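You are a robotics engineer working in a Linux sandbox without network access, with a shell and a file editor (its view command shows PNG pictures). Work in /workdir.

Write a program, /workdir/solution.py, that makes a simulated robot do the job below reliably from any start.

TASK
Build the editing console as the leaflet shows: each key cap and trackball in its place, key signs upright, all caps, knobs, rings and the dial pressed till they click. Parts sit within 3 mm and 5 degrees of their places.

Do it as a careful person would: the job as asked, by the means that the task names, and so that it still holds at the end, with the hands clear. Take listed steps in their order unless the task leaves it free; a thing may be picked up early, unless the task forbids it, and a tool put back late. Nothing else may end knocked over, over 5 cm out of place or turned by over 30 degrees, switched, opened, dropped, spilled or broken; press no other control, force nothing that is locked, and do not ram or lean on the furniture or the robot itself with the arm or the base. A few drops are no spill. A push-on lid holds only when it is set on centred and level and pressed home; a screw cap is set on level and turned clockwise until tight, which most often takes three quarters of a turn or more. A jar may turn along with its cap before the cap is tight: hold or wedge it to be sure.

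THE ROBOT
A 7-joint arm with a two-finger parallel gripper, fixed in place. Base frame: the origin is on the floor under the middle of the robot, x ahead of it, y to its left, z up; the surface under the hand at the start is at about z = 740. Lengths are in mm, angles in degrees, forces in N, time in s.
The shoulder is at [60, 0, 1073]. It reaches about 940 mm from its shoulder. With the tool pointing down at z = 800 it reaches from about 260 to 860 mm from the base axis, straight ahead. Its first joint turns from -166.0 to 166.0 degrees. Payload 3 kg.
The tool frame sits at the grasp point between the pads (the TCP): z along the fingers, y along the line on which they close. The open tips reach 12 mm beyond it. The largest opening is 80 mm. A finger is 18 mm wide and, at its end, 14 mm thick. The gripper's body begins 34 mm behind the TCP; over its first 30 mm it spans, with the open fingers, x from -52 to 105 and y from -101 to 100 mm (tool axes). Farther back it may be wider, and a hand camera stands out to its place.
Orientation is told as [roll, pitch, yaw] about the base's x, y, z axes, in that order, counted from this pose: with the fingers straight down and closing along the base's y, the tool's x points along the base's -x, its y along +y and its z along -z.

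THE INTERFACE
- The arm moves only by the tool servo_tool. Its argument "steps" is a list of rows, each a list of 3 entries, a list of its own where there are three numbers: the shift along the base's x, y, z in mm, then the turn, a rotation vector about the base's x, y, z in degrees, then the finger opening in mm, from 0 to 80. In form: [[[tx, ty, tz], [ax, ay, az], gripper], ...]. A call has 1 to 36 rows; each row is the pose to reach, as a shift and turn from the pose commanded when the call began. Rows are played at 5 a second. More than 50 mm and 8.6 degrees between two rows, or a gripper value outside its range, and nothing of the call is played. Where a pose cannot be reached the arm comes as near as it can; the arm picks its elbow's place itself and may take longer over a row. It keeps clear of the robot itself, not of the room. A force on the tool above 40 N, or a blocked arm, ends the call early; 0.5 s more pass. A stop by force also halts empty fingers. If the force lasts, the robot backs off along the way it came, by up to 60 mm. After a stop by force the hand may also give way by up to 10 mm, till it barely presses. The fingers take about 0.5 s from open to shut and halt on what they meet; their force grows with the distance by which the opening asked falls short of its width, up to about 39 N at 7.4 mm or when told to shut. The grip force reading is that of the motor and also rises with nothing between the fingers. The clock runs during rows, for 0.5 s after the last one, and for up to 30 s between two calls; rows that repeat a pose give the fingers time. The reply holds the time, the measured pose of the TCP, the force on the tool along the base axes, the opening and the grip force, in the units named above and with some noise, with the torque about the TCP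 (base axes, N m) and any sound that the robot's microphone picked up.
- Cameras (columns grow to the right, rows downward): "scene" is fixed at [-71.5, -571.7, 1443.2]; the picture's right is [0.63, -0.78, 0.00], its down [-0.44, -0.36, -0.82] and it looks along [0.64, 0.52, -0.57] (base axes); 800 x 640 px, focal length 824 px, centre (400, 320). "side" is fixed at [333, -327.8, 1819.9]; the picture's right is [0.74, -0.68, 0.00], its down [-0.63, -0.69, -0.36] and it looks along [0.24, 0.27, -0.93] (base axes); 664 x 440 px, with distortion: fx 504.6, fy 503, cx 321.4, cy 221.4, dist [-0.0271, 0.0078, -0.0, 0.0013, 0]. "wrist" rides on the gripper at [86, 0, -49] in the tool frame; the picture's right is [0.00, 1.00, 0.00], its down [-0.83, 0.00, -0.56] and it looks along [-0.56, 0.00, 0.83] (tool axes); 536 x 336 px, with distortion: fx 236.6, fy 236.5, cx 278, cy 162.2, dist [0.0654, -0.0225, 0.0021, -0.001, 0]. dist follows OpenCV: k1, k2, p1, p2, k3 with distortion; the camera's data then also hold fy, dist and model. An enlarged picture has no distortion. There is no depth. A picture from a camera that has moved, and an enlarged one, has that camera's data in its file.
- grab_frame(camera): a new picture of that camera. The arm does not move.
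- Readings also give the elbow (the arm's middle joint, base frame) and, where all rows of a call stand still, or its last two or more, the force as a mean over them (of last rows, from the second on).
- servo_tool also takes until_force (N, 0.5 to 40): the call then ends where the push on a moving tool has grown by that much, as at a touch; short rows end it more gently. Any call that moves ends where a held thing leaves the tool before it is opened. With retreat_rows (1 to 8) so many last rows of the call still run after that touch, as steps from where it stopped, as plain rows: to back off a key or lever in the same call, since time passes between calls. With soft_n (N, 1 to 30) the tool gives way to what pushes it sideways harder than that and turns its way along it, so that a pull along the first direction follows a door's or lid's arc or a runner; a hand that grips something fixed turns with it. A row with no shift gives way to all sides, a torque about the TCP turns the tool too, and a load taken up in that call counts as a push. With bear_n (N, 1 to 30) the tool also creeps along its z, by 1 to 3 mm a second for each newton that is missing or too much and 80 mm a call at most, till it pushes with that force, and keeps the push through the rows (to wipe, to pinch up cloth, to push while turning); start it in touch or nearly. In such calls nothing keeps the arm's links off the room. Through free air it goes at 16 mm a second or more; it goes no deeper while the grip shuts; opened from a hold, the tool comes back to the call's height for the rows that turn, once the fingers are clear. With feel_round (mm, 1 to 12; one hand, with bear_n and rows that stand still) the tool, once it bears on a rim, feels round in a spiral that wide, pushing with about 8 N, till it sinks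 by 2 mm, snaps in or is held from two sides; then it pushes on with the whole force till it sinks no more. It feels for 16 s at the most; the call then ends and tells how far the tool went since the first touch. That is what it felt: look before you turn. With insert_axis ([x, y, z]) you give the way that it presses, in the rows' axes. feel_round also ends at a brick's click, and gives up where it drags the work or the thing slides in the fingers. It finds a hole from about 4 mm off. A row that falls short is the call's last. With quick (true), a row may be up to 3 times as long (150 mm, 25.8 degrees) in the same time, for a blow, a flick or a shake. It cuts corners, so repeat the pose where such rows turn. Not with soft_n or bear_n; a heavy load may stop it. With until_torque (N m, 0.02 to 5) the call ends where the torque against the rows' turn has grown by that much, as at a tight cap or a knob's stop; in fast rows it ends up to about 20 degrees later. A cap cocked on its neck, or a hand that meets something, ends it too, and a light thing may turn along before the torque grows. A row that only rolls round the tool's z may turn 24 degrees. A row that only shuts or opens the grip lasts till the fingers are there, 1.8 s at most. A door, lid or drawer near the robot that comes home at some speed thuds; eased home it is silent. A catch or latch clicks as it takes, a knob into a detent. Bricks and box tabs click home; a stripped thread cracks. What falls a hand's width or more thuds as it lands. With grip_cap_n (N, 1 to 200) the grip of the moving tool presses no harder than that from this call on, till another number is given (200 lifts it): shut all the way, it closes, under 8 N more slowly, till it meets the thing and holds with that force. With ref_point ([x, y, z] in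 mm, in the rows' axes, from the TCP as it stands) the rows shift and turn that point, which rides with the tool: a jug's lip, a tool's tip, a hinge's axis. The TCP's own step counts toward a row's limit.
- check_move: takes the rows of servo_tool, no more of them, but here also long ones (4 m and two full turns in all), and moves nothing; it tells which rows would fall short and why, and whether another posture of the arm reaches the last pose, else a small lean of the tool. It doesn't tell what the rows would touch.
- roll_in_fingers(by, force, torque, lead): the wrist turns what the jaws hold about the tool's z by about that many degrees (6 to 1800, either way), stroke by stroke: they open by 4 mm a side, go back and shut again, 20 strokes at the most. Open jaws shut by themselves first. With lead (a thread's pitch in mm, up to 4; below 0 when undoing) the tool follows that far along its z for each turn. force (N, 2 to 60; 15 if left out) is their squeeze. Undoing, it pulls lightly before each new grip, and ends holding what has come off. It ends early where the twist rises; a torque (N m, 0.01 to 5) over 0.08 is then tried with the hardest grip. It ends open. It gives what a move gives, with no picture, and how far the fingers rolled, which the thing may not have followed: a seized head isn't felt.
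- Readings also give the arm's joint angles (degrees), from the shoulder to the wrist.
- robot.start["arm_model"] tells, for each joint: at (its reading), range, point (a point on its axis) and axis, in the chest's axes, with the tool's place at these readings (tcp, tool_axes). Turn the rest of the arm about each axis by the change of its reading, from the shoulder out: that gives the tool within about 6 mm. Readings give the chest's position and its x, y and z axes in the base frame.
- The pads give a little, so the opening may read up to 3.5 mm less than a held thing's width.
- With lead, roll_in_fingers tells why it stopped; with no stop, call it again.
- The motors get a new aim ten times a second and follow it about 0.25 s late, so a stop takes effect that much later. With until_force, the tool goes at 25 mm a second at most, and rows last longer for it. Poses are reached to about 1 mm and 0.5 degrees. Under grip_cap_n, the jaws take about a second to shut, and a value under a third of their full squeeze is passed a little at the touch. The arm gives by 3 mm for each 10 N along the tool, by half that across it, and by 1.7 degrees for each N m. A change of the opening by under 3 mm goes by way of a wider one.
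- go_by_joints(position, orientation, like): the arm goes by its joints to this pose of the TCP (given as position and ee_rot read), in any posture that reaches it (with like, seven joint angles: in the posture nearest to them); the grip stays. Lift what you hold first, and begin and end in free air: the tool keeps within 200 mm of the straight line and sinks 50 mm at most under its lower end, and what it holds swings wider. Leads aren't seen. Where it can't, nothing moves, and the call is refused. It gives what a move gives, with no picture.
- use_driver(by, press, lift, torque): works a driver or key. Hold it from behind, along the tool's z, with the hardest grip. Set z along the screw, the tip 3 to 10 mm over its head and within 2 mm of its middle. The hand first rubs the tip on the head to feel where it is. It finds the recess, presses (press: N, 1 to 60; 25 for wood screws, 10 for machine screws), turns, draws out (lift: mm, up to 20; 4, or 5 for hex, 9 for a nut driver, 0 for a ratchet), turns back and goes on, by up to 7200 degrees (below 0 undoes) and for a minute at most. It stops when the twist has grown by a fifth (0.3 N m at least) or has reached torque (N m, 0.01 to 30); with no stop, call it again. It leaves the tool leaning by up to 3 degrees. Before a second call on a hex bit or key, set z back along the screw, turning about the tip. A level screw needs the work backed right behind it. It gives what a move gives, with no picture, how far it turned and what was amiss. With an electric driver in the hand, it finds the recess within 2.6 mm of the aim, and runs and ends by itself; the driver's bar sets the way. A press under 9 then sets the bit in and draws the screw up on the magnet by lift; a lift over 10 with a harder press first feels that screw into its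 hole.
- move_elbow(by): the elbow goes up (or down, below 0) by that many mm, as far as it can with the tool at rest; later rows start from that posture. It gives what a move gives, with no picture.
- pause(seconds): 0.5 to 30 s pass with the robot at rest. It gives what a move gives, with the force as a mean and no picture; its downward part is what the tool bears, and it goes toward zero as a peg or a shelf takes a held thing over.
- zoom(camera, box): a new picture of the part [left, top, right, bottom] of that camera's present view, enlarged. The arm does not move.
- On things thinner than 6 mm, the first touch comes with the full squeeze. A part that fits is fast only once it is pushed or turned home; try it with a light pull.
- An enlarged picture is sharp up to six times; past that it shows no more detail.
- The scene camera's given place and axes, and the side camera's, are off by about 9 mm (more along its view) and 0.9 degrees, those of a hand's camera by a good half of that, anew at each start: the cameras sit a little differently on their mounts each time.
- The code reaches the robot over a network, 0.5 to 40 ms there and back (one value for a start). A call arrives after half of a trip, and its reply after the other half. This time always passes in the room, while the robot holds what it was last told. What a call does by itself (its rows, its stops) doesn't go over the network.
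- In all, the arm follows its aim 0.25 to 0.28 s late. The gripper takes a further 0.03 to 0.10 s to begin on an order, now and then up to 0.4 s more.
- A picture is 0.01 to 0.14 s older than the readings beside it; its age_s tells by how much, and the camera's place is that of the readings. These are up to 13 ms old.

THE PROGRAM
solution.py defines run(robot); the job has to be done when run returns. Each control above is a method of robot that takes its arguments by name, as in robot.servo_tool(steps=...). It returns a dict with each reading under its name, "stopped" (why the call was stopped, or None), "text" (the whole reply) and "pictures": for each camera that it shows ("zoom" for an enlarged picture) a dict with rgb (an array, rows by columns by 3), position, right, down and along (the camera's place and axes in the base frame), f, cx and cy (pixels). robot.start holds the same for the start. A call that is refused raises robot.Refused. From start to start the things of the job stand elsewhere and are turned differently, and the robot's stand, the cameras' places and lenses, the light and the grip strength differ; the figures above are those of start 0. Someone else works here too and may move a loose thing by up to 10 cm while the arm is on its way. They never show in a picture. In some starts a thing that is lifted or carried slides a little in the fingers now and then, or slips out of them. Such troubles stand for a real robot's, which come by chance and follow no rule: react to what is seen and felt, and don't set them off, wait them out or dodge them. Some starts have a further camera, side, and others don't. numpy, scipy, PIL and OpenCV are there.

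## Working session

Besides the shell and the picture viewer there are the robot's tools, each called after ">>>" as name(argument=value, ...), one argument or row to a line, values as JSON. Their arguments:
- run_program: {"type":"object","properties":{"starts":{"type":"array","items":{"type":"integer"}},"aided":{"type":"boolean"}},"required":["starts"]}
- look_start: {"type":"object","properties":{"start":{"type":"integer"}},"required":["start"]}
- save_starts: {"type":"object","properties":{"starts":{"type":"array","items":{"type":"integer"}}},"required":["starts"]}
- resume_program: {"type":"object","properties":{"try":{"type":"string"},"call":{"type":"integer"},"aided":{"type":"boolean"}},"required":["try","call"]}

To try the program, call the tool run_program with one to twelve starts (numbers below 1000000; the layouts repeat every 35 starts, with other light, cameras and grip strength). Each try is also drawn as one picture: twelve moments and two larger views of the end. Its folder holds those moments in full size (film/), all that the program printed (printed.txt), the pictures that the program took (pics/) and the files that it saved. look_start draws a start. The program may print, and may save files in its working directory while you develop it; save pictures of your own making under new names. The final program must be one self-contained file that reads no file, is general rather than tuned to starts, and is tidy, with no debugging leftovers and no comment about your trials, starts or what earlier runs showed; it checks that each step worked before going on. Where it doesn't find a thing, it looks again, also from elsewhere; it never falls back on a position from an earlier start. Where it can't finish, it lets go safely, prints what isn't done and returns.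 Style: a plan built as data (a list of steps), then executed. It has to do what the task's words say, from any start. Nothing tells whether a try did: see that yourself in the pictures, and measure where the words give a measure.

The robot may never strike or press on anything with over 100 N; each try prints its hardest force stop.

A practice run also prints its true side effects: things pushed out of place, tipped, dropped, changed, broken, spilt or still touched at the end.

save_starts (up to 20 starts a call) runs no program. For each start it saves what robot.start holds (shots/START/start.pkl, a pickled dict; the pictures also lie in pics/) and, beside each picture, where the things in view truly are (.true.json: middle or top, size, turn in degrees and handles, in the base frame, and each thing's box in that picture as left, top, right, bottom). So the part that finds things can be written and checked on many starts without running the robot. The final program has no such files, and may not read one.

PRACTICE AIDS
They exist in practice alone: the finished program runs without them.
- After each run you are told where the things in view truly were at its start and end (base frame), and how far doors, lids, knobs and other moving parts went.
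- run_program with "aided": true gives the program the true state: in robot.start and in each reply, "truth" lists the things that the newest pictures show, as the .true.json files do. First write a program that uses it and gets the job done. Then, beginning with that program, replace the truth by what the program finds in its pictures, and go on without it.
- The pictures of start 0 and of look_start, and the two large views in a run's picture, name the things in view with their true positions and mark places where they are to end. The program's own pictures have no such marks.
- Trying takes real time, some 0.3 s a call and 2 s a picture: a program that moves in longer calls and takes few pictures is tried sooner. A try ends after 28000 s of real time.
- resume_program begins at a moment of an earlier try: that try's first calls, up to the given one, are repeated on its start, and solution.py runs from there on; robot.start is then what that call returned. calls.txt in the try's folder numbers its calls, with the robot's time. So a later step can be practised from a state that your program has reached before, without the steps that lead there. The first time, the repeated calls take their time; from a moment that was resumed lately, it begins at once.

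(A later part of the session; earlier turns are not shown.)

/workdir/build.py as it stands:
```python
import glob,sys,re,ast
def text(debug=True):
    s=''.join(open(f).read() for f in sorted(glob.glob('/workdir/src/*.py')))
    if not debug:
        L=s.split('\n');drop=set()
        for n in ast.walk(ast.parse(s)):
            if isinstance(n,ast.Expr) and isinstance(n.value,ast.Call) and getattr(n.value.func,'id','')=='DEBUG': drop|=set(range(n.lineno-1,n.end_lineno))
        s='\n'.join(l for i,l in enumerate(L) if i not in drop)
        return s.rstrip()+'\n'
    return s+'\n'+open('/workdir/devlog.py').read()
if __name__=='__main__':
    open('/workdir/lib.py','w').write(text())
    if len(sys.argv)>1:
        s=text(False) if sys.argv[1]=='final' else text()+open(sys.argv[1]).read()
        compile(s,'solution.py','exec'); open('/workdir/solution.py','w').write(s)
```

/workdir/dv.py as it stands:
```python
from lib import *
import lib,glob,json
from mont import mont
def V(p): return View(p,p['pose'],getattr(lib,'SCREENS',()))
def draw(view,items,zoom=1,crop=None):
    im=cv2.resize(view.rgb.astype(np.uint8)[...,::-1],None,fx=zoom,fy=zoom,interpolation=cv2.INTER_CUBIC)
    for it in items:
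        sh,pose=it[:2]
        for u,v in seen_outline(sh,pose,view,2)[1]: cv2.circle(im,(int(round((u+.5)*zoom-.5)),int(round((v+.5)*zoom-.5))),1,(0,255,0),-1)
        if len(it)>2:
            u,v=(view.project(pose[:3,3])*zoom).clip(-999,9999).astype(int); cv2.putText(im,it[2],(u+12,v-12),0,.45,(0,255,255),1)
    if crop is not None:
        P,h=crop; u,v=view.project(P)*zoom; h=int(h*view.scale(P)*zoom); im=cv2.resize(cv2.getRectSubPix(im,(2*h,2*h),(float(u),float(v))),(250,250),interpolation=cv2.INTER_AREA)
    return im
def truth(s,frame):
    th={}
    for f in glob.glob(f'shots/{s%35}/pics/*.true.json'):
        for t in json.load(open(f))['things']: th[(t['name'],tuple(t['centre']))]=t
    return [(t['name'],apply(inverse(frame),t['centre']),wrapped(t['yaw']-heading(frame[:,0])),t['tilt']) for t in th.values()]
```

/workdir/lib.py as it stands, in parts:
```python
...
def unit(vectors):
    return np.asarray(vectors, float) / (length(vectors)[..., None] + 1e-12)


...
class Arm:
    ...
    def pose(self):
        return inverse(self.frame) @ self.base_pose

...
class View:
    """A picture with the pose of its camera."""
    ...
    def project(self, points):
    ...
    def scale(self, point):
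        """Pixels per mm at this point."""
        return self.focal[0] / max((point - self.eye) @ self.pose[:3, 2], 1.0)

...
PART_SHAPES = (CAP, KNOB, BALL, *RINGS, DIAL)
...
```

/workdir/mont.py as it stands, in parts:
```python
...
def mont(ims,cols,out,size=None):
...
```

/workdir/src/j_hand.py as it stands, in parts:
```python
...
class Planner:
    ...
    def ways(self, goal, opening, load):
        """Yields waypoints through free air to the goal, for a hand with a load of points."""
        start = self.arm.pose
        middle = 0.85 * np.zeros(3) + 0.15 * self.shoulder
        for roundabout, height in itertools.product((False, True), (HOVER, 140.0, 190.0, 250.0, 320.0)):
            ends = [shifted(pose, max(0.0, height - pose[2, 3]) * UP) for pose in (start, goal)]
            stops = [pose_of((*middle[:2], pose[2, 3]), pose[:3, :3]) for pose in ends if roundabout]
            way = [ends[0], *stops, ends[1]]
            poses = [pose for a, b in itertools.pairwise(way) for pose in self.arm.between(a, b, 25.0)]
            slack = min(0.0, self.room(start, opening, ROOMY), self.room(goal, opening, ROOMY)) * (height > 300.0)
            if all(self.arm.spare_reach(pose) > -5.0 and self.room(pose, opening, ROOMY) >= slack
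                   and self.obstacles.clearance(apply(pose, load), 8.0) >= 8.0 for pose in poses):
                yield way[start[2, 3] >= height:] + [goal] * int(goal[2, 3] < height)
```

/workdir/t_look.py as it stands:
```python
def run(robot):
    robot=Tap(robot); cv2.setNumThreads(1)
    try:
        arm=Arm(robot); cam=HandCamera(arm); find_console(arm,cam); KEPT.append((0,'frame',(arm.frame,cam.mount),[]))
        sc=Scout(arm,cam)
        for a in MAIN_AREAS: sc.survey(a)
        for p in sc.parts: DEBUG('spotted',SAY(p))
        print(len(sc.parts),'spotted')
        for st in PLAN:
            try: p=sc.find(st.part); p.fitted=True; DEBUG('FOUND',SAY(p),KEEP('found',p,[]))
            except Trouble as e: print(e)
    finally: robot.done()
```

>>> run_program(
  starts=[0,15,26,31,11,23],
)

```text
start 0: the program crashed; ended at 27 s after 20 calls; force stops 0; side effects: none; picture: runs/015_start0/film.png
truly, at the start (base frame, mm): black trackball middle [674.0, -368.0, 757.0], turned 80.0 degrees; grey trackball middle [439.0, -234.0, 757.0], turned 13.0 degrees; white trackball middle [672.0, -279.0, 766.0], turned -29.0 degrees; green key cap middle [605.0, 306.0, 755.0], turned 106.0 degrees; red key cap middle [414.0, 336.0, 746.0], turned 108.0 degrees; yellow key cap middle [667.0, 225.0, 755.0], turned 65.0 degrees; blue key cap middle [632.0, 352.0, 755.0], turned 99.0 degrees; purple key cap middle [540.0, 392.0, 750.0], turned -173.0 degrees; brown key cap middle [738.0, 190.0, 755.0], turned 82.0 degrees; orange key cap middle [758.0, 349.0, 755.0], turned 165.0 degrees; white key cap middle [420.0, 116.0, 746.0], turned 67.0 degrees; teal key cap middle [767.0, 97.0, 755.0], turned 152.0 degrees; pink key cap middle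 [610.0, 228.0, 755.0], turned -44.0 degrees; silver ball ring middle [591.0, -350.0, 753.0], turned 96.0 degrees; silver ball ring middle [747.0, -281.0, 756.0], turned 139.0 degrees; silver ball ring middle [770.0, -175.0, 756.0], turned -21.0 degrees
truly, at the end (base frame, mm): black trackball middle [674.0, -368.0, 757.0], turned 80.0 degrees; grey trackball middle [439.0, -234.0, 757.0], turned 13.0 degrees; white trackball middle [672.0, -279.0, 766.0], turned -29.0 degrees; green key cap middle [605.0, 306.0, 755.0], turned 106.0 degrees; red key cap middle [414.0, 336.0, 746.0], turned 108.0 degrees; yellow key cap middle [667.0, 225.0, 755.0], turned 65.0 degrees; blue key cap middle [632.0, 352.0, 755.0], turned 99.0 degrees; purple key cap middle [540.0, 392.0, 750.0], turned -173.0 degrees; brown key cap middle [738.0, 190.0, 755.0], turned 82.0 degrees; orange key cap middle [758.0, 349.0, 755.0], turned 165.0 degrees; white key cap middle [420.0, 116.0, 746.0], turned 67.0 degrees; teal key cap middle [767.0, 97.0, 755.0], turned 152.0 degrees; pink key cap middle [610.0, 228.0, 755.0], turned -44.0 degrees; silver ball ring middle [591.0, -350.0, 753.0], turned 96.0 degrees; silver ball ring middle [747.0, -281.0, 756.0], turned 139.0 degrees; silver ball ring middle [770.0, -175.0, 756.0], turned -21.0 degrees
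real 41 cpu 8
Traceback (most recent call last):
  File "solution.py", line 1470, in run
    for a in MAIN_AREAS: sc.survey(a)
                         ~~~~~~~~~^^^
  File "solution.py", line 1373, in survey
    if self.arm.spare_reach(tool) > 10.0 and self.travel(tool, 80.0):
                                             ~~~~~~~~~~~^^^^^^^^^^^^
  File "solution.py", line 1320, in travel
    for way in itertools.islice(planner.ways(goal, round(max(opening, self.arm.reply["grip_width"])), load), 0, 8, 5):
               ~~~~~~~~~~~~~~~~^^^^^^^^^^^^^^^^^^^^^^^^^^^^^^^^^^^^^^^^^^^^^^^^^^^^^^^^^^^^^^^^^^^^^^^^^^^^^^^^^^^^^^
  File "solution.py", line 1293, in ways
    yield way[start[2, 3] >= height:] + [goal] * int(goal[2, 3] < height)
          ~~~^^^^^^^^^^^^^^^^^^^^^^^^
TypeError: slice indices must be integers or None or have an __index__ method

start 15: the program crashed; ended at 27 s after 20 calls; force stops 0; side effects: none; picture: runs/015_start15/film.png
truly, at the start (base frame, mm): black trackball middle [695.0, -504.0, 757.0], turned -41.0 degrees; grey trackball middle [454.0, -318.0, 757.0], turned -112.0 degrees; white trackball middle [466.0, -101.0, 757.0], turned -96.0 degrees; green key cap middle [599.0, 58.0, 755.0], turned -99.0 degrees; red key cap middle [451.0, 188.0, 746.0], turned -13.0 degrees; yellow key cap middle [488.0, 92.0, 750.0], turned 153.0 degrees; blue key cap middle [689.0, 84.0, 755.0], turned -165.0 degrees; purple key cap middle [915.0, 224.0, 746.0], turned -121.0 degrees; brown key cap middle [439.0, 86.0, 746.0], turned 102.0 degrees; orange key cap middle [589.0, 209.0, 755.0], turned 53.0 degrees; white key cap middle [785.0, -58.0, 755.0], turned -150.0 degrees; teal key cap middle [755.0, 5.0, 755.0],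 turned 66.0 degrees; pink key cap middle [456.0, 31.0, 746.0], turned 119.0 degrees; silver ball ring middle [376.0, -320.0, 747.0], turned 1.0 degrees; silver ball ring middle [579.0, -493.0, 754.0], turned -87.0 degrees; silver ball ring middle [741.0, -395.0, 756.0], turned -76.0 degrees
truly, at the end (base frame, mm): black trackball middle [695.0, -504.0, 757.0], turned -41.0 degrees; grey trackball middle [454.0, -318.0, 757.0], turned -112.0 degrees; white trackball middle [466.0, -101.0, 757.0], turned -96.0 degrees; green key cap middle [599.0, 58.0, 755.0], turned -99.0 degrees; red key cap middle [451.0, 188.0, 746.0], turned -13.0 degrees; yellow key cap middle [488.0, 92.0, 750.0], turned 153.0 degrees; blue key cap middle [689.0, 84.0, 755.0], turned -165.0 degrees; purple key cap middle [915.0, 224.0, 746.0], turned -121.0 degrees; brown key cap middle [439.0, 86.0, 746.0], turned 102.0 degrees; orange key cap middle [589.0, 209.0, 755.0], turned 53.0 degrees; white key cap middle [785.0, -58.0, 755.0], turned -150.0 degrees; teal key cap middle [755.0, 5.0, 755.0], turned 66.0 degrees; pink key cap middle [456.0, 31.0, 746.0], turned 119.0 degrees; silver ball ring middle [376.0, -320.0, 747.0], turned 1.0 degrees; silver ball ring middle [579.0, -493.0, 754.0], turned -87.0 degrees; silver ball ring middle [741.0, -395.0, 756.0], turned -76.0 degrees
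real 35 cpu 7
Traceback (most recent call last):
  File "solution.py", line 1470, in run
    for a in MAIN_AREAS: sc.survey(a)
                         ~~~~~~~~~^^^
  File "solution.py", line 1373, in survey
    if self.arm.spare_reach(tool) > 10.0 and self.travel(tool, 80.0):
                                             ~~~~~~~~~~~^^^^^^^^^^^^
  File "solution.py", line 1320, in travel
    for way in itertools.islice(planner.ways(goal, round(max(opening, self.arm.reply["grip_width"])), load), 0, 8, 5):
               ~~~~~~~~~~~~~~~~^^^^^^^^^^^^^^^^^^^^^^^^^^^^^^^^^^^^^^^^^^^^^^^^^^^^^^^^^^^^^^^^^^^^^^^^^^^^^^^^^^^^^^
  File "solution.py", line 1293, in ways
    yield way[start[2, 3] >= height:] + [goal] * int(goal[2, 3] < height)
          ~~~^^^^^^^^^^^^^^^^^^^^^^^^
TypeError: slice indices must be integers or None or have an __index__ method

start 26: the program crashed; ended at 28 s after 18 calls; force stops 0; side effects: none; picture: runs/015_start26/film.png
truly, at the start (base frame, mm): black trackball middle [750.0, -234.0, 766.0], turned 86.0 degrees; grey trackball middle [871.0, -185.0, 766.0], turned -177.0 degrees; white trackball middle [545.0, -121.0, 757.0], turned -156.0 degrees; green key cap middle [674.0, 299.0, 755.0], turned -137.0 degrees; red key cap middle [867.0, 14.0, 755.0], turned -108.0 degrees; yellow key cap middle [661.0, 163.0, 755.0], turned -155.0 degrees; blue key cap middle [581.0, -63.0, 746.0], turned -158.0 degrees; purple key cap middle [887.0, 76.0, 755.0], turned 157.0 degrees; brown key cap middle [560.0, 155.0, 746.0], turned 11.0 degrees; orange key cap middle [583.0, 237.0, 750.0], turned -111.0 degrees; white key cap middle [526.0, 11.0, 746.0], turned -81.0 degrees; teal key cap middle [661.0, 212.0, 755.0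], turned 154.0 degrees; pink key cap middle [540.0, 84.0, 746.0], turned -95.0 degrees; silver ball ring middle [597.0, -373.0, 753.0], turned -64.0 degrees; silver ball ring middle [748.0, -428.0, 747.0], turned -96.0 degrees; silver ball ring middle [852.0, -376.0, 756.0], turned -97.0 degrees
truly, at the end (base frame, mm): black trackball middle [750.0, -234.0, 766.0], turned 86.0 degrees; grey trackball middle [871.0, -185.0, 766.0], turned -177.0 degrees; white trackball middle [545.0, -121.0, 757.0], turned -156.0 degrees; green key cap middle [674.0, 299.0, 755.0], turned -137.0 degrees; red key cap middle [867.0, 14.0, 755.0], turned -108.0 degrees; yellow key cap middle [661.0, 163.0, 755.0], turned -155.0 degrees; blue key cap middle [581.0, -63.0, 746.0], turned -158.0 degrees; purple key cap middle [887.0, 76.0, 755.0], turned 157.0 degrees; brown key cap middle [560.0, 155.0, 746.0], turned 11.0 degrees; orange key cap middle [583.0, 237.0, 750.0], turned -111.0 degrees; white key cap middle [526.0, 11.0, 746.0], turned -81.0 degrees; teal key cap middle [661.0, 212.0, 755.0], turned 154.0 degrees; pink key cap middle [540.0, 84.0, 746.0], turned -95.0 degrees; silver ball ring middle [597.0, -373.0, 753.0], turned -64.0 degrees; silver ball ring middle [748.0, -428.0, 747.0], turned -96.0 degrees; silver ball ring middle [852.0, -376.0, 756.0], turned -97.0 degrees
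real 40 cpu 8
Traceback (most recent call last):
  File "solution.py", line 1470, in run
    for a in MAIN_AREAS: sc.survey(a)
                         ~~~~~~~~~^^^
  File "solution.py", line 1373, in survey
    if self.arm.spare_reach(tool) > 10.0 and self.travel(tool, 80.0):
                                             ~~~~~~~~~~~^^^^^^^^^^^^
  File "solution.py", line 1320, in travel
    for way in itertools.islice(planner.ways(goal, round(max(opening, self.arm.reply["grip_width"])), load), 0, 8, 5):
               ~~~~~~~~~~~~~~~~^^^^^^^^^^^^^^^^^^^^^^^^^^^^^^^^^^^^^^^^^^^^^^^^^^^^^^^^^^^^^^^^^^^^^^^^^^^^^^^^^^^^^^
  File "solution.py", line 1293, in ways
    yield way[start[2, 3] >= height:] + [goal] * int(goal[2, 3] < height)
          ~~~^^^^^^^^^^^^^^^^^^^^^^^^
TypeError: slice indices must be integers or None or have an __index__ method

start 31: the program crashed; ended at 28 s after 18 calls; force stops 0; side effects: none; picture: runs/015_start31/film.png
truly, at the start (base frame, mm): black trackball middle [851.0, 118.0, 757.0], turned -38.0 degrees; grey trackball middle [767.0, 25.0, 757.0], turned 133.0 degrees; white trackball middle [427.0, 258.0, 757.0], turned 134.0 degrees; green key cap middle [380.0, 489.0, 755.0], turned 27.0 degrees; red key cap middle [339.0, 440.0, 754.0], turned 88.0 degrees; yellow key cap middle [419.0, 717.0, 755.0], turned 68.0 degrees; blue key cap middle [576.0, 602.0, 755.0], turned 9.0 degrees; purple key cap middle [375.0, 623.0, 755.0], turned 169.0 degrees; brown key cap middle [378.0, 569.0, 755.0], turned 139.0 degrees; orange key cap middle [694.0, 479.0, 755.0], turned 101.0 degrees; white key cap middle [607.0, 504.0, 755.0], turned 43.0 degrees; teal key cap middle [421.0, 511.0, 755.0], turned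 115.0 degrees; pink key cap middle [451.0, 622.0, 755.0], turned 0.0 degrees; silver ball ring middle [737.0, 143.0, 756.0], turned -121.0 degrees; silver ball ring middle [917.0, 180.0, 747.0], turned 135.0 degrees; silver ball ring middle [863.0, 255.0, 756.0], turned -45.0 degrees
truly, at the end (base frame, mm): black trackball middle [851.0, 118.0, 757.0], turned -38.0 degrees; grey trackball middle [767.0, 25.0, 757.0], turned 133.0 degrees; white trackball middle [427.0, 258.0, 757.0], turned 134.0 degrees; green key cap middle [380.0, 489.0, 755.0], turned 27.0 degrees; red key cap middle [339.0, 440.0, 754.0], turned 88.0 degrees; yellow key cap middle [419.0, 717.0, 755.0], turned 68.0 degrees; blue key cap middle [576.0, 602.0, 755.0], turned 9.0 degrees; purple key cap middle [375.0, 623.0, 755.0], turned 169.0 degrees; brown key cap middle [378.0, 569.0, 755.0], turned 139.0 degrees; orange key cap middle [694.0, 479.0, 755.0], turned 101.0 degrees; white key cap middle [607.0, 504.0, 755.0], turned 43.0 degrees; teal key cap middle [421.0, 511.0, 755.0], turned 115.0 degrees; pink key cap middle [451.0, 622.0, 755.0], turned 0.0 degrees; silver ball ring middle [737.0, 143.0, 756.0], turned -121.0 degrees; silver ball ring middle [917.0, 180.0, 747.0], turned 135.0 degrees; silver ball ring middle [863.0, 255.0, 756.0], turned -45.0 degrees
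real 33 cpu 7
Traceback (most recent call last):
  File "solution.py", line 1470, in run
    for a in MAIN_AREAS: sc.survey(a)
                         ~~~~~~~~~^^^
  File "solution.py", line 1373, in survey
    if self.arm.spare_reach(tool) > 10.0 and self.travel(tool, 80.0):
                                             ~~~~~~~~~~~^^^^^^^^^^^^
  File "solution.py", line 1320, in travel
    for way in itertools.islice(planner.ways(goal, round(max(opening, self.arm.reply["grip_width"])), load), 0, 8, 5):
               ~~~~~~~~~~~~~~~~^^^^^^^^^^^^^^^^^^^^^^^^^^^^^^^^^^^^^^^^^^^^^^^^^^^^^^^^^^^^^^^^^^^^^^^^^^^^^^^^^^^^^^
  File "solution.py", line 1293, in ways
    yield way[start[2, 3] >= height:] + [goal] * int(goal[2, 3] < height)
          ~~~^^^^^^^^^^^^^^^^^^^^^^^^
TypeError: slice indices must be integers or None or have an __index__ method

start 11: the program crashed; ended at 27 s after 18 calls; force stops 0; side effects: none; picture: runs/015_start11/film.png
truly, at the start (base frame, mm): black trackball middle [742.0, 426.0, 757.0], turned 42.0 degrees; grey trackball middle [472.0, 716.0, 766.0], turned -119.0 degrees; white trackball middle [166.0, 478.0, 757.0], turned 39.0 degrees; green key cap middle [228.0, 493.0, 746.0], turned -119.0 degrees; red key cap middle [67.0, 797.0, 755.0], turned 6.0 degrees; yellow key cap middle [123.0, 654.0, 753.0], turned -20.0 degrees; blue key cap middle [143.0, 588.0, 746.0], turned -65.0 degrees; purple key cap middle [134.0, 845.0, 755.0], turned -134.0 degrees; brown key cap middle [376.0, 798.0, 755.0], turned 22.0 degrees; orange key cap middle [115.0, 745.0, 755.0], turned 78.0 degrees; white key cap middle [395.0, 762.0, 755.0], turned 29.0 degrees; teal key cap middle [406.0, 713.0, 755.0], turned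 146.0 degrees; pink key cap middle [24.0, 740.0, 750.0], turned -72.0 degrees; silver ball ring middle [556.0, 295.0, 756.0], turned -100.0 degrees; silver ball ring middle [636.0, 361.0, 753.0], turned 95.0 degrees; silver ball ring middle [556.0, 444.0, 756.0], turned 132.0 degrees
truly, at the end (base frame, mm): black trackball middle [742.0, 426.0, 757.0], turned 42.0 degrees; grey trackball middle [472.0, 716.0, 766.0], turned -119.0 degrees; white trackball middle [166.0, 478.0, 757.0], turned 39.0 degrees; green key cap middle [228.0, 493.0, 746.0], turned -119.0 degrees; red key cap middle [67.0, 797.0, 755.0], turned 6.0 degrees; yellow key cap middle [123.0, 654.0, 753.0], turned -20.0 degrees; blue key cap middle [143.0, 588.0, 746.0], turned -65.0 degrees; purple key cap middle [134.0, 845.0, 755.0], turned -134.0 degrees; brown key cap middle [376.0, 798.0, 755.0], turned 22.0 degrees; orange key cap middle [115.0, 745.0, 755.0], turned 78.0 degrees; white key cap middle [395.0, 762.0, 755.0], turned 29.0 degrees; teal key cap middle [406.0, 713.0, 755.0], turned 146.0 degrees; pink key cap middle [24.0, 740.0, 750.0], turned -72.0 degrees; silver ball ring middle [556.0, 295.0, 756.0], turned -100.0 degrees; silver ball ring middle [636.0, 361.0, 753.0], turned 95.0 degrees; silver ball ring middle [556.0, 444.0, 756.0], turned 132.0 degrees
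real 39 cpu 8
Traceback (most recent call last):
  File "solution.py", line 1470, in run
    for a in MAIN_AREAS: sc.survey(a)
                         ~~~~~~~~~^^^
  File "solution.py", line 1373, in survey
    if self.arm.spare_reach(tool) > 10.0 and self.travel(tool, 80.0):
                                             ~~~~~~~~~~~^^^^^^^^^^^^
  File "solution.py", line 1320, in travel
    for way in itertools.islice(planner.ways(goal, round(max(opening, self.arm.reply["grip_width"])), load), 0, 8, 5):
               ~~~~~~~~~~~~~~~~^^^^^^^^^^^^^^^^^^^^^^^^^^^^^^^^^^^^^^^^^^^^^^^^^^^^^^^^^^^^^^^^^^^^^^^^^^^^^^^^^^^^^^
  File "solution.py", line 1293, in ways
    yield way[start[2, 3] >= height:] + [goal] * int(goal[2, 3] < height)
          ~~~^^^^^^^^^^^^^^^^^^^^^^^^
TypeError: slice indices must be integers or None or have an __index__ method

start 23: the program crashed; ended at 28 s after 20 calls; force stops 0; side effects: none; picture: runs/015_start23/film.png
truly, at the start (base frame, mm): black trackball middle [432.0, -311.0, 757.0], turned -150.0 degrees; grey trackball middle [737.0, -381.0, 766.0], turned -24.0 degrees; white trackball middle [428.0, -433.0, 757.0], turned -115.0 degrees; green key cap middle [562.0, 235.0, 750.0], turned -147.0 degrees; red key cap middle [453.0, -193.0, 746.0], turned -23.0 degrees; yellow key cap middle [663.0, 149.0, 755.0], turned 10.0 degrees; blue key cap middle [468.0, -5.0, 746.0], turned 47.0 degrees; purple key cap middle [509.0, 229.0, 751.0], turned 93.0 degrees; brown key cap middle [573.0, 68.0, 755.0], turned 3.0 degrees; orange key cap middle [469.0, 38.0, 746.0], turned 75.0 degrees; white key cap middle [585.0, 120.0, 755.0], turned -75.0 degrees; teal key cap middle [743.0, -154.0, 755.0],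 turned -31.0 degrees; pink key cap middle [672.0, 205.0, 755.0], turned -179.0 degrees; silver ball ring middle [561.0, -467.0, 756.0], turned -176.0 degrees; silver ball ring middle [645.0, -430.0, 756.0], turned -90.0 degrees; silver ball ring middle [750.0, -464.0, 756.0], turned 29.0 degrees
truly, at the end (base frame, mm): black trackball middle [432.0, -311.0, 757.0], turned -150.0 degrees; grey trackball middle [737.0, -381.0, 766.0], turned -24.0 degrees; white trackball middle [428.0, -433.0, 757.0], turned -115.0 degrees; green key cap middle [562.0, 235.0, 750.0], turned -147.0 degrees; red key cap middle [453.0, -193.0, 746.0], turned -23.0 degrees; yellow key cap middle [663.0, 149.0, 755.0], turned 10.0 degrees; blue key cap middle [468.0, -5.0, 746.0], turned 47.0 degrees; purple key cap middle [509.0, 229.0, 751.0], turned 93.0 degrees; brown key cap middle [573.0, 68.0, 755.0], turned 3.0 degrees; orange key cap middle [469.0, 38.0, 746.0], turned 75.0 degrees; white key cap middle [585.0, 120.0, 755.0], turned -75.0 degrees; teal key cap middle [743.0, -154.0, 755.0], turned -31.0 degrees; pink key cap middle [672.0, 205.0, 755.0], turned -179.0 degrees; silver ball ring middle [561.0, -467.0, 756.0], turned -176.0 degrees; silver ball ring middle [645.0, -430.0, 756.0], turned -90.0 degrees; silver ball ring middle [750.0, -464.0, 756.0], turned 29.0 degrees
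real 41 cpu 8
Traceback (most recent call last):
  File "solution.py", line 1470, in run
    for a in MAIN_AREAS: sc.survey(a)
                         ~~~~~~~~~^^^
  File "solution.py", line 1373, in survey
    if self.arm.spare_reach(tool) > 10.0 and self.travel(tool, 80.0):
                                             ~~~~~~~~~~~^^^^^^^^^^^^
  File "solution.py", line 1320, in travel
    for way in itertools.islice(planner.ways(goal, round(max(opening, self.arm.reply["grip_width"])), load), 0, 8, 5):
               ~~~~~~~~~~~~~~~~^^^^^^^^^^^^^^^^^^^^^^^^^^^^^^^^^^^^^^^^^^^^^^^^^^^^^^^^^^^^^^^^^^^^^^^^^^^^^^^^^^^^^^
  File "solution.py", line 1293, in ways
    yield way[start[2, 3] >= height:] + [goal] * int(goal[2, 3] < height)
          ~~~^^^^^^^^^^^^^^^^^^^^^^^^
TypeError: slice indices must be integers or None or have an __index__ method
```

```bash
cd /workdir && python3 - <<'E'
import re
p='src/j_hand.py'; s=open(p).read()
s=s.replace("middle = 0.85 * np.zeros(3) + 0.15 * self.shoulder","middle = 0.15 * self.shoulder")
s=s.replace("yield way[start[2, 3] >= height:] +","yield way[int(start[2, 3] >= height):] +")
open(p,'w').write(s)
E
python3 build.py t_look.py
```

```text
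(no output)
```

>>> run_program(
  starts=[26],
)

```text
start 26: the program ran to its end; ended at 165 s after 151 calls; force stops 0; side effects: none; picture: runs/016_start26/film.png
truly, at the start (base frame, mm): black trackball middle [750.0, -234.0, 766.0], turned 86.0 degrees; grey trackball middle [871.0, -185.0, 766.0], turned -177.0 degrees; white trackball middle [545.0, -121.0, 757.0], turned -156.0 degrees; green key cap middle [674.0, 299.0, 755.0], turned -137.0 degrees; red key cap middle [867.0, 14.0, 755.0], turned -108.0 degrees; yellow key cap middle [661.0, 163.0, 755.0], turned -155.0 degrees; blue key cap middle [581.0, -63.0, 746.0], turned -158.0 degrees; purple key cap middle [887.0, 76.0, 755.0], turned 157.0 degrees; brown key cap middle [560.0, 155.0, 746.0], turned 11.0 degrees; orange key cap middle [583.0, 237.0, 750.0], turned -111.0 degrees; white key cap middle [526.0, 11.0, 746.0], turned -81.0 degrees; teal key cap middle [661.0, 212.0, 755.0], turned 154.0 degrees; pink key cap middle [540.0, 84.0, 746.0], turned -95.0 degrees; silver ball ring middle [597.0, -373.0, 753.0], turned -64.0 degrees; silver ball ring middle [748.0, -428.0, 747.0], turned -96.0 degrees; silver ball ring middle [852.0, -376.0, 756.0], turned -97.0 degrees
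truly, at the end (base frame, mm): black trackball middle [750.0, -234.0, 766.0], turned 86.0 degrees; grey trackball middle [871.0, -185.0, 766.0], turned -177.0 degrees; white trackball middle [545.0, -121.0, 757.0], turned -156.0 degrees; green key cap middle [674.0, 299.0, 755.0], turned -137.0 degrees; red key cap middle [867.0, 14.0, 755.0], turned -108.0 degrees; yellow key cap middle [661.0, 163.0, 755.0], turned -155.0 degrees; blue key cap middle [581.0, -63.0, 746.0], turned -158.0 degrees; purple key cap middle [887.0, 76.0, 755.0], turned 157.0 degrees; brown key cap middle [560.0, 155.0, 746.0], turned 11.0 degrees; orange key cap middle [583.0, 237.0, 750.0], turned -111.0 degrees; white key cap middle [526.0, 11.0, 746.0], turned -81.0 degrees; teal key cap middle [661.0, 212.0, 755.0], turned 154.0 degrees; pink key cap middle [540.0, 84.0, 746.0], turned -95.0 degrees; silver ball ring middle [597.0, -373.0, 753.0], turned -64.0 degrees; silver ball ring middle [748.0, -428.0, 747.0], turned -96.0 degrees; silver ball ring middle [852.0, -376.0, 756.0], turned -97.0 degrees
25 spotted
real 180 cpu 38
```

```bash
cd /workdir && grep -v '   > ' runs/016_start26/log.txt | cut -c1-220
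```

```text
[0] board 0.47 [714.  -36.2] 0.00
[2] bars 0.89 [-3.   2.5] 0.00
[4] calibration [ 0.12 -0.43  0.97 -0.13 -0.22 -0.14  1.03 -1.09  0.15  0.02] 0.02 [8]
[6] calibration [ 4.64  1.38  2.53 -0.16 -0.48  0.33  1.54  3.16 -0.28 -0.54] 0.04 [8, 7]
[8] calibration [ 5.11  1.28  1.97 -0.14 -0.13  0.01  2.86  4.15 -0.41 -0.09] 0.04 [8, 7, 10]
[10] calibration [ 4.95  0.1   2.72 -0.13  0.02 -0.1   2.86  4.38 -1.74  0.07] 0.08 [8, 7, 10, 10]
[12] calibration [ 5.09 -0.09  2.88 -0.17 -0.07 -0.08  2.6   4.37 -1.61  0.01] 0.09 [8, 7, 10, 10, 6]
[14] calibration [ 5.3   0.58  1.98 -0.27 -0.08 -0.09  2.99  4.59 -0.27  0.01] 0.20 [8, 7, 10, 10, 6, 10]
[16] calibration [ 4.96  1.    2.33 -0.19 -0.06 -0.09  3.26  4.34 -0.43  0.  ] 0.14 [8, 7, 10, 10, 6, 10, 10]
[18] calibration [ 5.11  0.79  2.16 -0.23 -0.07 -0.09  3.13  4.41 -0.36  0.01] 0.17 [8, 7, 10, 10, 6, 10, 10, 10]
[18] calibration [ 4.95  0.68  2.01 -0.28 -0.08  0.04  4.02  3.71 -0.02  0.01] 0.14 [8, 7, 10, 10, 6, 10, 10, 10]
[18] kept None
[22] survey (-300.0, -115.0, -420.0, -140.0) 2 #1
[26] survey (-300.0, -115.0, -140.0, 140.0) 9 #2
[30] survey (-300.0, -115.0, 140.0, 420.0) 5 #3
[34] survey (-115.0, 70.0, 140.0, 420.0) 6 #4
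[38] survey (-115.0, 70.0, -140.0, 140.0) 4 #5
[43] survey (-115.0, 70.0, -420.0, -140.0) 4 #6
[47] survey (70.0, 255.0, -420.0, -140.0) 3 #7
[51] survey (70.0, 255.0, -140.0, 140.0) 4 #8
[55] survey (70.0, 255.0, 140.0, 420.0) 3 #9
[55] spotted <ball ring? [-118.  -343.    12.9] tilt 12 yaw -1 s=0.88 c=0.6>
[55] spotted <brown cap? [-155.1  185.3    6.6] tilt 1 yaw 12 s=0.88 c=0.2>
[55] spotted <ball ring? [  32.9 -397.7    7.3] tilt 0 yaw -0 s=0.86 c=0.7>
[55] spotted <shuttle ring? [159.1 -68.8  15.9] tilt 1 yaw -180 s=0.82 c=0.3>
[55] spotted <red cap? [152.   44.1  15.6] tilt 3 yaw 71 s=0.81 c=0.4>
[55] spotted <knob? [132.5 251.4  17.2] tilt 2 yaw -0 s=0.80 c=0.5>
[55] spotted <teal cap? [-53.7 242.3  15. ] tilt 2 yaw 64 s=0.79 c=0.5>
[55] spotted <blue cap? [-134.   -32.9    7.1] tilt 7 yaw 24 s=0.77 c=0.4>
[55] spotted <purple cap? [172.1 106.2  15.7] tilt 4 yaw 68 s=0.76 c=0.2>
[55] spotted <green cap? [-40.7 329.4  15.2] tilt 2 yaw 44 s=0.73 c=0.0>
[55] spotted <ball ring? [ 136.4 -345.6   16.6] tilt 1 yaw 0 s=0.71 c=0.5>
[55] spotted <yellow cap? [-54.  193.4  15.3] tilt 5 yaw 25 s=0.70 c=0.9>
[55] spotted <white ball? [-169.3  -91.3   16.5] tilt 0 yaw 0 s=0.67 c=0.1>
[55] spotted <orange cap? [-131.8  267.6   10. ] tilt 91 yaw -5 s=0.71 c=0.1>
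[55] spotted <knob? [ 77.4 370.1   9.5] tilt 92 yaw -92 s=0.71 c=0.8>
[55] spotted <pink cap? [-175.4  113.8    6.1] tilt 3 yaw -6 s=0.59 c=0.3>
[55] spotted <black ball? [-48.5  43.9  42.8] tilt 0 yaw 0 s=0.55 c=1.2>
[55] spotted <black ball? [-48.2 -31.4  42.4] tilt 0 yaw -0 s=0.54 c=1.2>
[55] spotted <black ball? [  35.9 -203.2   24.3] tilt 0 yaw 0 s=0.54 c=0.4>
[55] spotted <white cap? [-188.3   41.4    5.7] tilt 4 yaw 11 s=0.54 c=0.7>
[55] spotted <black ball? [-48.4 117.2  43.2] tilt 0 yaw 0 s=0.50 c=1.0>
[55] spotted <dial? [ 157.1 -259.8   19.5] tilt 1 yaw -0 s=0.46 c=0.4>
[55] spotted <grey ball? [ 153.9 -155.1   26.4] tilt 0 yaw -0 s=0.40 c=0.1>
[55] spotted <brown cap? [  -4.3 -215.2   14.5] tilt 8 yaw 12 s=0.35 c=1.7>
[55] spotted <knob? [-87.7 136.7  47.2] tilt 88 yaw -1 s=0.39 c=1.3>
[59] examine <green cap? [-40.7 329.4  15.2] tilt 2 yaw 44 s=0.73 c=0.0> -> <? [-41.2 329.3  15.4] tilt 0 yaw 43 s=0.89 c=0.0> #10
[59] sign ('green cap', 'green cap') [0.97 0.  ] [-0.49  0.  ]
[59] sign ('green cap', 'green cap') [0.97 0.  ] [-0.49  0.  ]
[59] sign ('green cap', 'green cap') [0.97 0.  ] [-0.49  0.  ]
[59] is <green cap [-41.2 329.3  15.4] tilt 0 yaw -47 s=0.89 c=0.2> True 2 #11
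[59] FOUND <green cap [-41.2 329.3  15.4] tilt 0 yaw -47 s=0.89 c=0.2> #12
[64] examine <red cap? [152.   44.1  15.6] tilt 3 yaw 71 s=0.81 c=0.4> -> <? [152.   43.9  15.3] tilt 0 yaw 72 s=0.91 c=0.0> #13
[64] sign ('red cap', 'red cap') [0.96 0.  ] [-0.24  0.  ]
[64] sign ('red cap', 'red cap') [0.96 0.  ] [-0.24  0.  ]
[64] sign ('red cap', 'red cap') [0.96 0.  ] [-0.24  0.  ]
[64] is <red cap [152.   43.9  15.3] tilt 0 yaw -18 s=0.91 c=0.6> True 2 #14
[64] FOUND <red cap [152.   43.9  15.3] tilt 0 yaw -18 s=0.91 c=0.6> #15
[68] examine <yellow cap? [-54.  193.4  15.3] tilt 5 yaw 25 s=0.70 c=0.9> -> <? [-54.1 193.   15. ] tilt 0 yaw 25 s=0.87 c=0.0> #16
[68] sign ('yellow cap', 'yellow cap') [0.89 0.  ] [0.31 0.  ]
[68] sign ('yellow cap', 'yellow cap') [0.89 0.  ] [0.31 0.  ]
[68] sign ('yellow cap', 'yellow cap') [0.89 0.  ] [0.31 0.  ]
[68] is <yellow cap [-54.1 193.   15. ] tilt 0 yaw -65 s=0.87 c=0.1> True 2 #17
[68] FOUND <yellow cap [-54.1 193.   15. ] tilt 0 yaw -65 s=0.87 c=0.1> #18
[72] examine <blue cap? [-134.   -32.9    7.1] tilt 7 yaw 24 s=0.77 c=0.4> -> <? [-134.2  -33.2    6.4] tilt 0 yaw 22 s=0.89 c=0.0> #19
[72] sign ('blue cap', 'blue cap') [0.95 0.  ] [-0.3  0. ]
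[72] sign ('blue cap', 'blue cap') [0.95 0.  ] [-0.3  0. ]
[72] sign ('blue cap', 'blue cap') [0.95 0.  ] [-0.3  0. ]
[72] is <blue cap [-134.2  -33.2    6.4] tilt 0 yaw -68 s=0.89 c=0.6> True 2 #20
[72] FOUND <blue cap [-134.2  -33.2    6.4] tilt 0 yaw -68 s=0.89 c=0.6> #21
[76] examine <purple cap? [172.1 106.2  15.7] tilt 4 yaw 68 s=0.76 c=0.2> -> <? [172.4 106.2  14.8] tilt 0 yaw 68 s=0.85 c=0.0> #22
[76] sign ('purple cap', 'purple cap') [0.97 0.  ] [-0.34  0.  ]
[76] sign ('purple cap', 'purple cap') [0.97 0.  ] [-0.34  0.  ]
[76] sign ('purple cap', 'purple cap') [0.97 0.  ] [-0.34  0.  ]
[76] is <purple cap [172.4 106.2  14.8] tilt 0 yaw -112 s=0.85 c=0.1> True 2 #23
[76] FOUND <purple cap [172.4 106.2  14.8] tilt 0 yaw -112 s=0.85 c=0.1> #24
[80] examine <brown cap? [-155.1  185.3    6.6] tilt 1 yaw 12 s=0.88 c=0.2> -> <? [-155.6  185.     6.2] tilt 0 yaw 13 s=0.80 c=0.0> #25
[80] sign ('brown cap', 'brown cap') [0.99 0.  ] [-0.29  0.  ]
[80] sign ('brown cap', 'brown cap') [0.99 0.  ] [-0.29  0.  ]
[80] sign ('brown cap', 'brown cap') [0.99 0.  ] [-0.29  0.  ]
[80] is <brown cap [-155.6  185.     6.2] tilt 0 yaw 103 s=0.80 c=0.9> True 2 #26
[80] FOUND <brown cap [-155.6  185.     6.2] tilt 0 yaw 103 s=0.80 c=0.9> #27
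[84] examine <orange cap? [-131.8  267.6   10. ] tilt 91 yaw -5 s=0.71 c=0.1> -> <? [-131.8  267.4    9.6] tilt 90 yaw -177 s=0.89 c=0.0> #28
[84] sign ('orange cap', 'orange cap') [0.   0.42] [0.   0.64]
[87] sign ('orange cap', 'orange cap') [0.97 0.42] [0.57 0.64]
[87] sign ('orange cap', 'orange cap') [0.97 0.42] [0.57 0.65]
[87] is <orange cap [-131.8  267.4    9.6] tilt 90 yaw 9 s=0.86 c=0.4> True 3 #29
[87] FOUND <orange cap [-131.8  267.4    9.6] tilt 90 yaw 9 s=0.86 c=0.4> #30
[92] examine <white cap? [-188.3   41.4    5.7] tilt 4 yaw 11 s=0.54 c=0.7> -> <? [-188.7   41.2    6.3] tilt 0 yaw 9 s=0.82 c=0.0> #31
[92] sign ('white cap', 'white cap') [0.98 0.  ] [0.84 0.  ]
[92] sign ('white cap', 'white cap') [0.98 0.  ] [0.84 0.  ]
[92] sign ('white cap', 'white cap') [0.98 0.  ] [0.84 0.  ]
[92] is <white cap [-188.7   41.2    6.3] tilt 0 yaw 9 s=0.82 c=0.8> True 2 #32
[92] FOUND <white cap [-188.7   41.2    6.3] tilt 0 yaw 9 s=0.82 c=0.8> #33
[96] examine <teal cap? [-53.7 242.3  15. ] tilt 2 yaw 64 s=0.79 c=0.5> -> <? [-54.  242.   15.1] tilt 0 yaw 65 s=0.88 c=0.0> #34
[96] sign ('teal cap', 'teal cap') [0.99 0.  ] [-0.47  0.  ]
[96] sign ('teal cap', 'teal cap') [0.99 0.  ] [-0.47  0.  ]
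[96] sign ('teal cap', 'teal cap') [0.99 0.  ] [-0.47  0.  ]
[96] is <teal cap [-54.  242.   15.1] tilt 0 yaw -115 s=0.88 c=0.2> True 2 #35
[96] FOUND <teal cap [-54.  242.   15.1] tilt 0 yaw -115 s=0.88 c=0.2> #36
[100] examine <pink cap? [-175.4  113.8    6.1] tilt 3 yaw -6 s=0.59 c=0.3> -> <? [-175.6  113.8    6.4] tilt 0 yaw -5 s=0.87 c=0.0> #37
[100] sign ('pink cap', 'pink cap') [0.99 0.  ] [0.48 0.  ]
[100] sign ('pink cap', 'pink cap') [0.99 0.  ] [0.48 0.  ]
[100] sign ('pink cap', 'pink cap') [0.99 0.  ] [0.48 0.  ]
[100] is <pink cap [-175.6  113.8    6.4] tilt 0 yaw -5 s=0.87 c=0.3> True 2 #38
[100] FOUND <pink cap [-175.6  113.8    6.4] tilt 0 yaw -5 s=0.87 c=0.3> #39
[105] examine <knob? [132.5 251.4  17.2] tilt 2 yaw -0 s=0.80 c=0.5> -> <? [132.  251.1  17.9] tilt 0 yaw -0 s=0.82 c=0.0> #40
[105] votes [0.46 0.  ]
[105] votes [0.46 0.  ]
[105] votes [0.46 0.  ]
[105] is <knob [132.  251.1  17.9] tilt 0 yaw -0 s=0.82 c=1.3> True 2 #41
[105] FOUND <knob [132.  251.1  17.9] tilt 0 yaw -0 s=0.82 c=1.3> #42
[110] examine <knob? [ 77.4 370.1   9.5] tilt 92 yaw -92 s=0.71 c=0.8> -> <? [ 76.8 369.3  10.1] tilt 90 yaw -75 s=0.71 c=0.0> #43
[110] votes [0.   0.31]
[110] votes [0.   0.31]
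[110] votes [0.   0.31]
[110] is <knob [ 76.8 369.3  10.1] tilt 90 yaw -75 s=0.71 c=0.5> True 2 #44
[110] FOUND <knob [ 76.8 369.3  10.1] tilt 90 yaw -75 s=0.71 c=0.5> #45
[115] examine <black ball? [  35.9 -203.2   24.3] tilt 0 yaw 0 s=0.54 c=0.4> -> <? [  35.1 -203.3   25. ] tilt 0 yaw 0 s=0.67 c=0.0> #46
[115] is <black ball [  35.1 -203.3   25. ] tilt 0 yaw 0 s=0.67 c=0.5> True 2 #47
[115] FOUND <black ball [  35.1 -203.3   25. ] tilt 0 yaw 0 s=0.67 c=0.5> #48
[121] examine <grey ball? [ 153.9 -155.1   26.4] tilt 0 yaw -0 s=0.40 c=0.1> -> <? [ 156.2 -154.9   25.3] tilt 0 yaw -0 s=0.81 c=0.0> #49
[121] is <grey ball [ 156.2 -154.9   25.3] tilt 0 yaw -0 s=0.81 c=0.5> True 2 #50
[121] FOUND <grey ball [ 156.2 -154.9   25.3] tilt 0 yaw -0 s=0.81 c=0.5> #51
[125] examine <white ball? [-169.3  -91.3   16.5] tilt 0 yaw 0 s=0.67 c=0.1> -> <? [-170.   -91.1   16.8] tilt 0 yaw 0 s=0.92 c=0.0> #52
[125] is <white ball [-170.   -91.1   16.8] tilt 0 yaw 0 s=0.92 c=0.2> True 2 #53
[125] FOUND <white ball [-170.   -91.1   16.8] tilt 0 yaw 0 s=0.92 c=0.2> #54
[129] examine <ball ring? [-118.  -343.    12.9] tilt 12 yaw -1 s=0.88 c=0.6> -> <? [-118.4 -343.    12.9] tilt 12 yaw -180 s=0.91 c=0.0> #55
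[129] votes [1.82 1.04]
[129] votes [1.82 1.04]
[129] votes [1.82 1.04]
[129] is <ball ring [-118.4 -343.    12.9] tilt 12 yaw -180 s=0.91 c=1.0> True 2 #56
[129] FOUND <ball ring [-118.4 -343.    12.9] tilt 12 yaw -180 s=0.91 c=1.0> #57
[134] examine <ball ring? [  32.9 -397.7    7.3] tilt 0 yaw -0 s=0.86 c=0.7> -> <? [  32.9 -398.1    7.3] tilt 0 yaw -0 s=0.78 c=0.0> #58
[134] votes [1.55 0.87]
[134] votes [1.55 0.87]
[134] votes [1.55 0.87]
[134] is <ball ring [  32.9 -398.1    7.3] tilt 0 yaw -0 s=0.78 c=0.7> True 2 #59
[134] FOUND <ball ring [  32.9 -398.1    7.3] tilt 0 yaw -0 s=0.78 c=0.7> #60
[140] examine <ball ring? [ 136.4 -345.6   16.6] tilt 1 yaw 0 s=0.71 c=0.5> -> <? [ 137.  -345.9   16. ] tilt 0 yaw 0 s=0.77 c=0.0> #61
[140] votes [1.54 0.95]
[140] votes [1.54 0.95]
[140] votes [1.54 0.95]
[140] is <ball ring [ 137.  -345.9   16. ] tilt 0 yaw 0 s=0.77 c=0.8> True 2 #62
[140] FOUND <ball ring [ 137.  -345.9   16. ] tilt 0 yaw 0 s=0.77 c=0.8> #63
[146] examine <shuttle ring? [159.1 -68.8  15.9] tilt 1 yaw -180 s=0.82 c=0.3> -> <? [158.8 -68.8  15.9] tilt 0 yaw -0 s=0.85 c=0.0> #64
[146] is <shuttle ring [158.8 -68.8  15.9] tilt 0 yaw -0 s=0.85 c=1.6> True 2 #65
[146] FOUND <shuttle ring [158.8 -68.8  15.9] tilt 0 yaw -0 s=0.85 c=1.6> #66
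[151] examine <dial? [ 157.1 -259.8   19.5] tilt 1 yaw -0 s=0.46 c=0.4> -> <? [ 157.  -259.8   19. ] tilt 0 yaw -0 s=0.62 c=0.0> #67
[151] votes [0.44 0.  ]
[151] votes [0.44 0.  ]
[151] votes [0.44 0.  ]
[151] is <dial [ 157.  -259.8   19. ] tilt 0 yaw -0 s=0.62 c=0.6> True 2 #68
[151] FOUND <dial [ 157.  -259.8   19. ] tilt 0 yaw -0 s=0.62 c=0.6> #69
```

```bash
cd /workdir && cat mont.py && cat >> dv.py <<'E'
def V(p): return View(p,p['pose'],list(p.get('screens',[]))+lib.SCREENS)
def show(run,idx,out='v/k.png',size=300,outline=True):
    K=pickle.load(open(f'runs/{run}/kept.pkl','rb')); ims=[]
    for i in idx:
        n,kind,what,vs=K[i]
        for p in vs:
            v=V(p)
            if isinstance(what,tuple) and len(what)==3 and isinstance(what[2],str):
                sh=PART_SHAPES[what[0]]; im=draw(v,[(sh,what[1])] if outline else [],2); u,w=v.project(what[1][:3,3])*2; h=int((sh.span+10)*v.scale(what[1][:3,3])*2)
                im=cv2.resize(cv2.getRectSubPix(im,(2*h,2*h),(float(u),float(w))),(size,size),interpolation=cv2.INTER_AREA)
            else: im=cv2.resize(draw(v,[]),(size,size))
            cv2.putText(im,f'#{i} {kind}',(4,14),0,.45,(0,255,255),1); ims.append(im)
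    cols=min(len(ims),1500//size)
    while len(ims)%cols: ims.append(np.zeros_like(ims[0]))
    cv2.imwrite(out,np.vstack([np.hstack(ims[i:i+cols]) for i in range(0,len(ims),cols)]))
E
python3 - <<'E'
from dv import *
show('016_start26',[29,44,68,47])
E
```

```text
import cv2,sys,numpy as np
def mont(ims,cols,out,size=None):
    ims=[cv2.imread(i) if isinstance(i,str) else i for i in ims]
    if size: ims=[cv2.resize(i,size,interpolation=cv2.INTER_AREA if size[0]<i.shape[1] else cv2.INTER_CUBIC) for i in ims]
    h=max(i.shape[0] for i in ims);w=max(i.shape[1] for i in ims)
    rows=(len(ims)+cols-1)//cols
    M=np.zeros((rows*h,cols*w,3),np.uint8)
    for k,i in enumerate(ims):
        if i.ndim==2: i=cv2.cvtColor(i,cv2.COLOR_GRAY2BGR)
        M[k//cols*h:k//cols*h+i.shape[0],k%cols*w:k%cols*w+i.shape[1]]=i
    cv2.imwrite(out,M)
```

View /workdir/v/k.png

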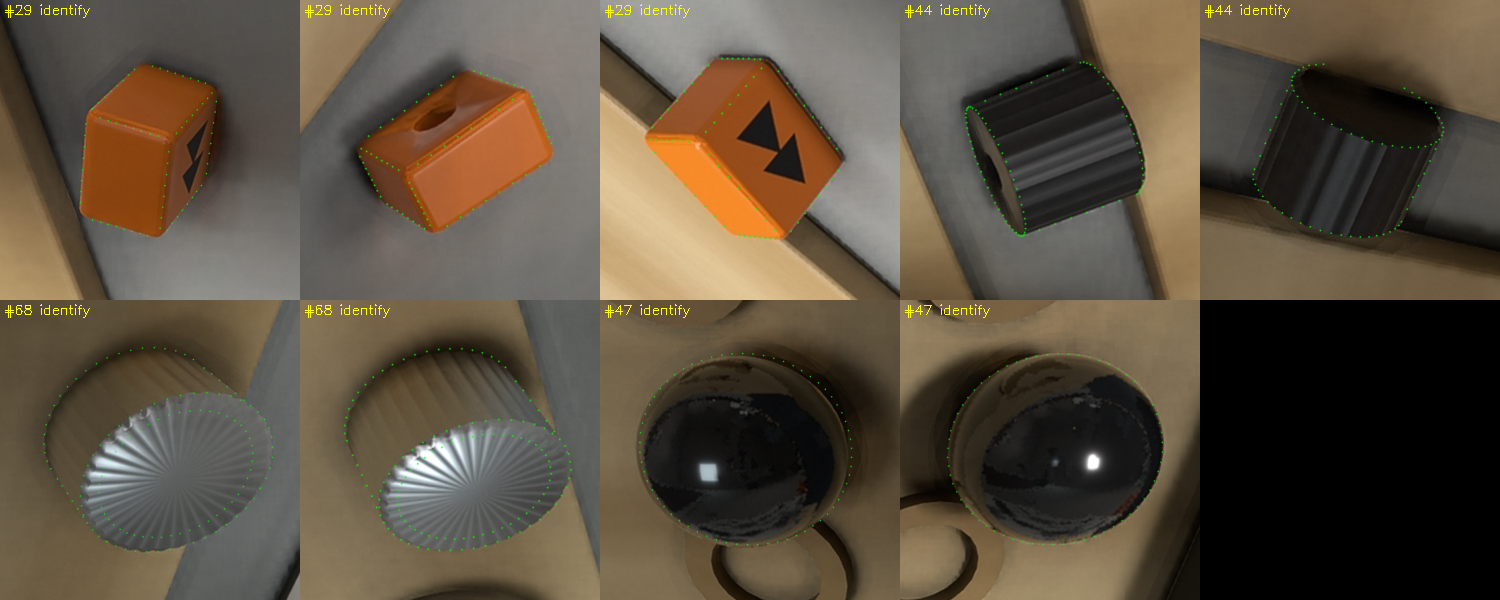

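```bash
cd /workdir && python3 - <<'E'
from dv import *
K=pickle.load(open('runs/016_start26/kept.pkl','rb'))
ims=[]
for i in (41,44):
    n,kind,what,vs=K[i]; vs=[V(p) for p in vs]; pose=what[1]
    for v in vs:
        print(i,unit(v.eye-pose[:3,3])@pose[:3,2])
        im=(np.clip(v.rgb/110,0,1)**0.7*255).astype(np.uint8)[...,::-1]; ims.append(cv2.resize(im,(500,int(500*im.shape[0]/im.shape[1]))))
mont(ims,4,'v/k.png')
E
```

```text
41 0.7861222634687423
41 0.5811304634020389
44 -0.22023296260199635
44 0.4802366912927436
```

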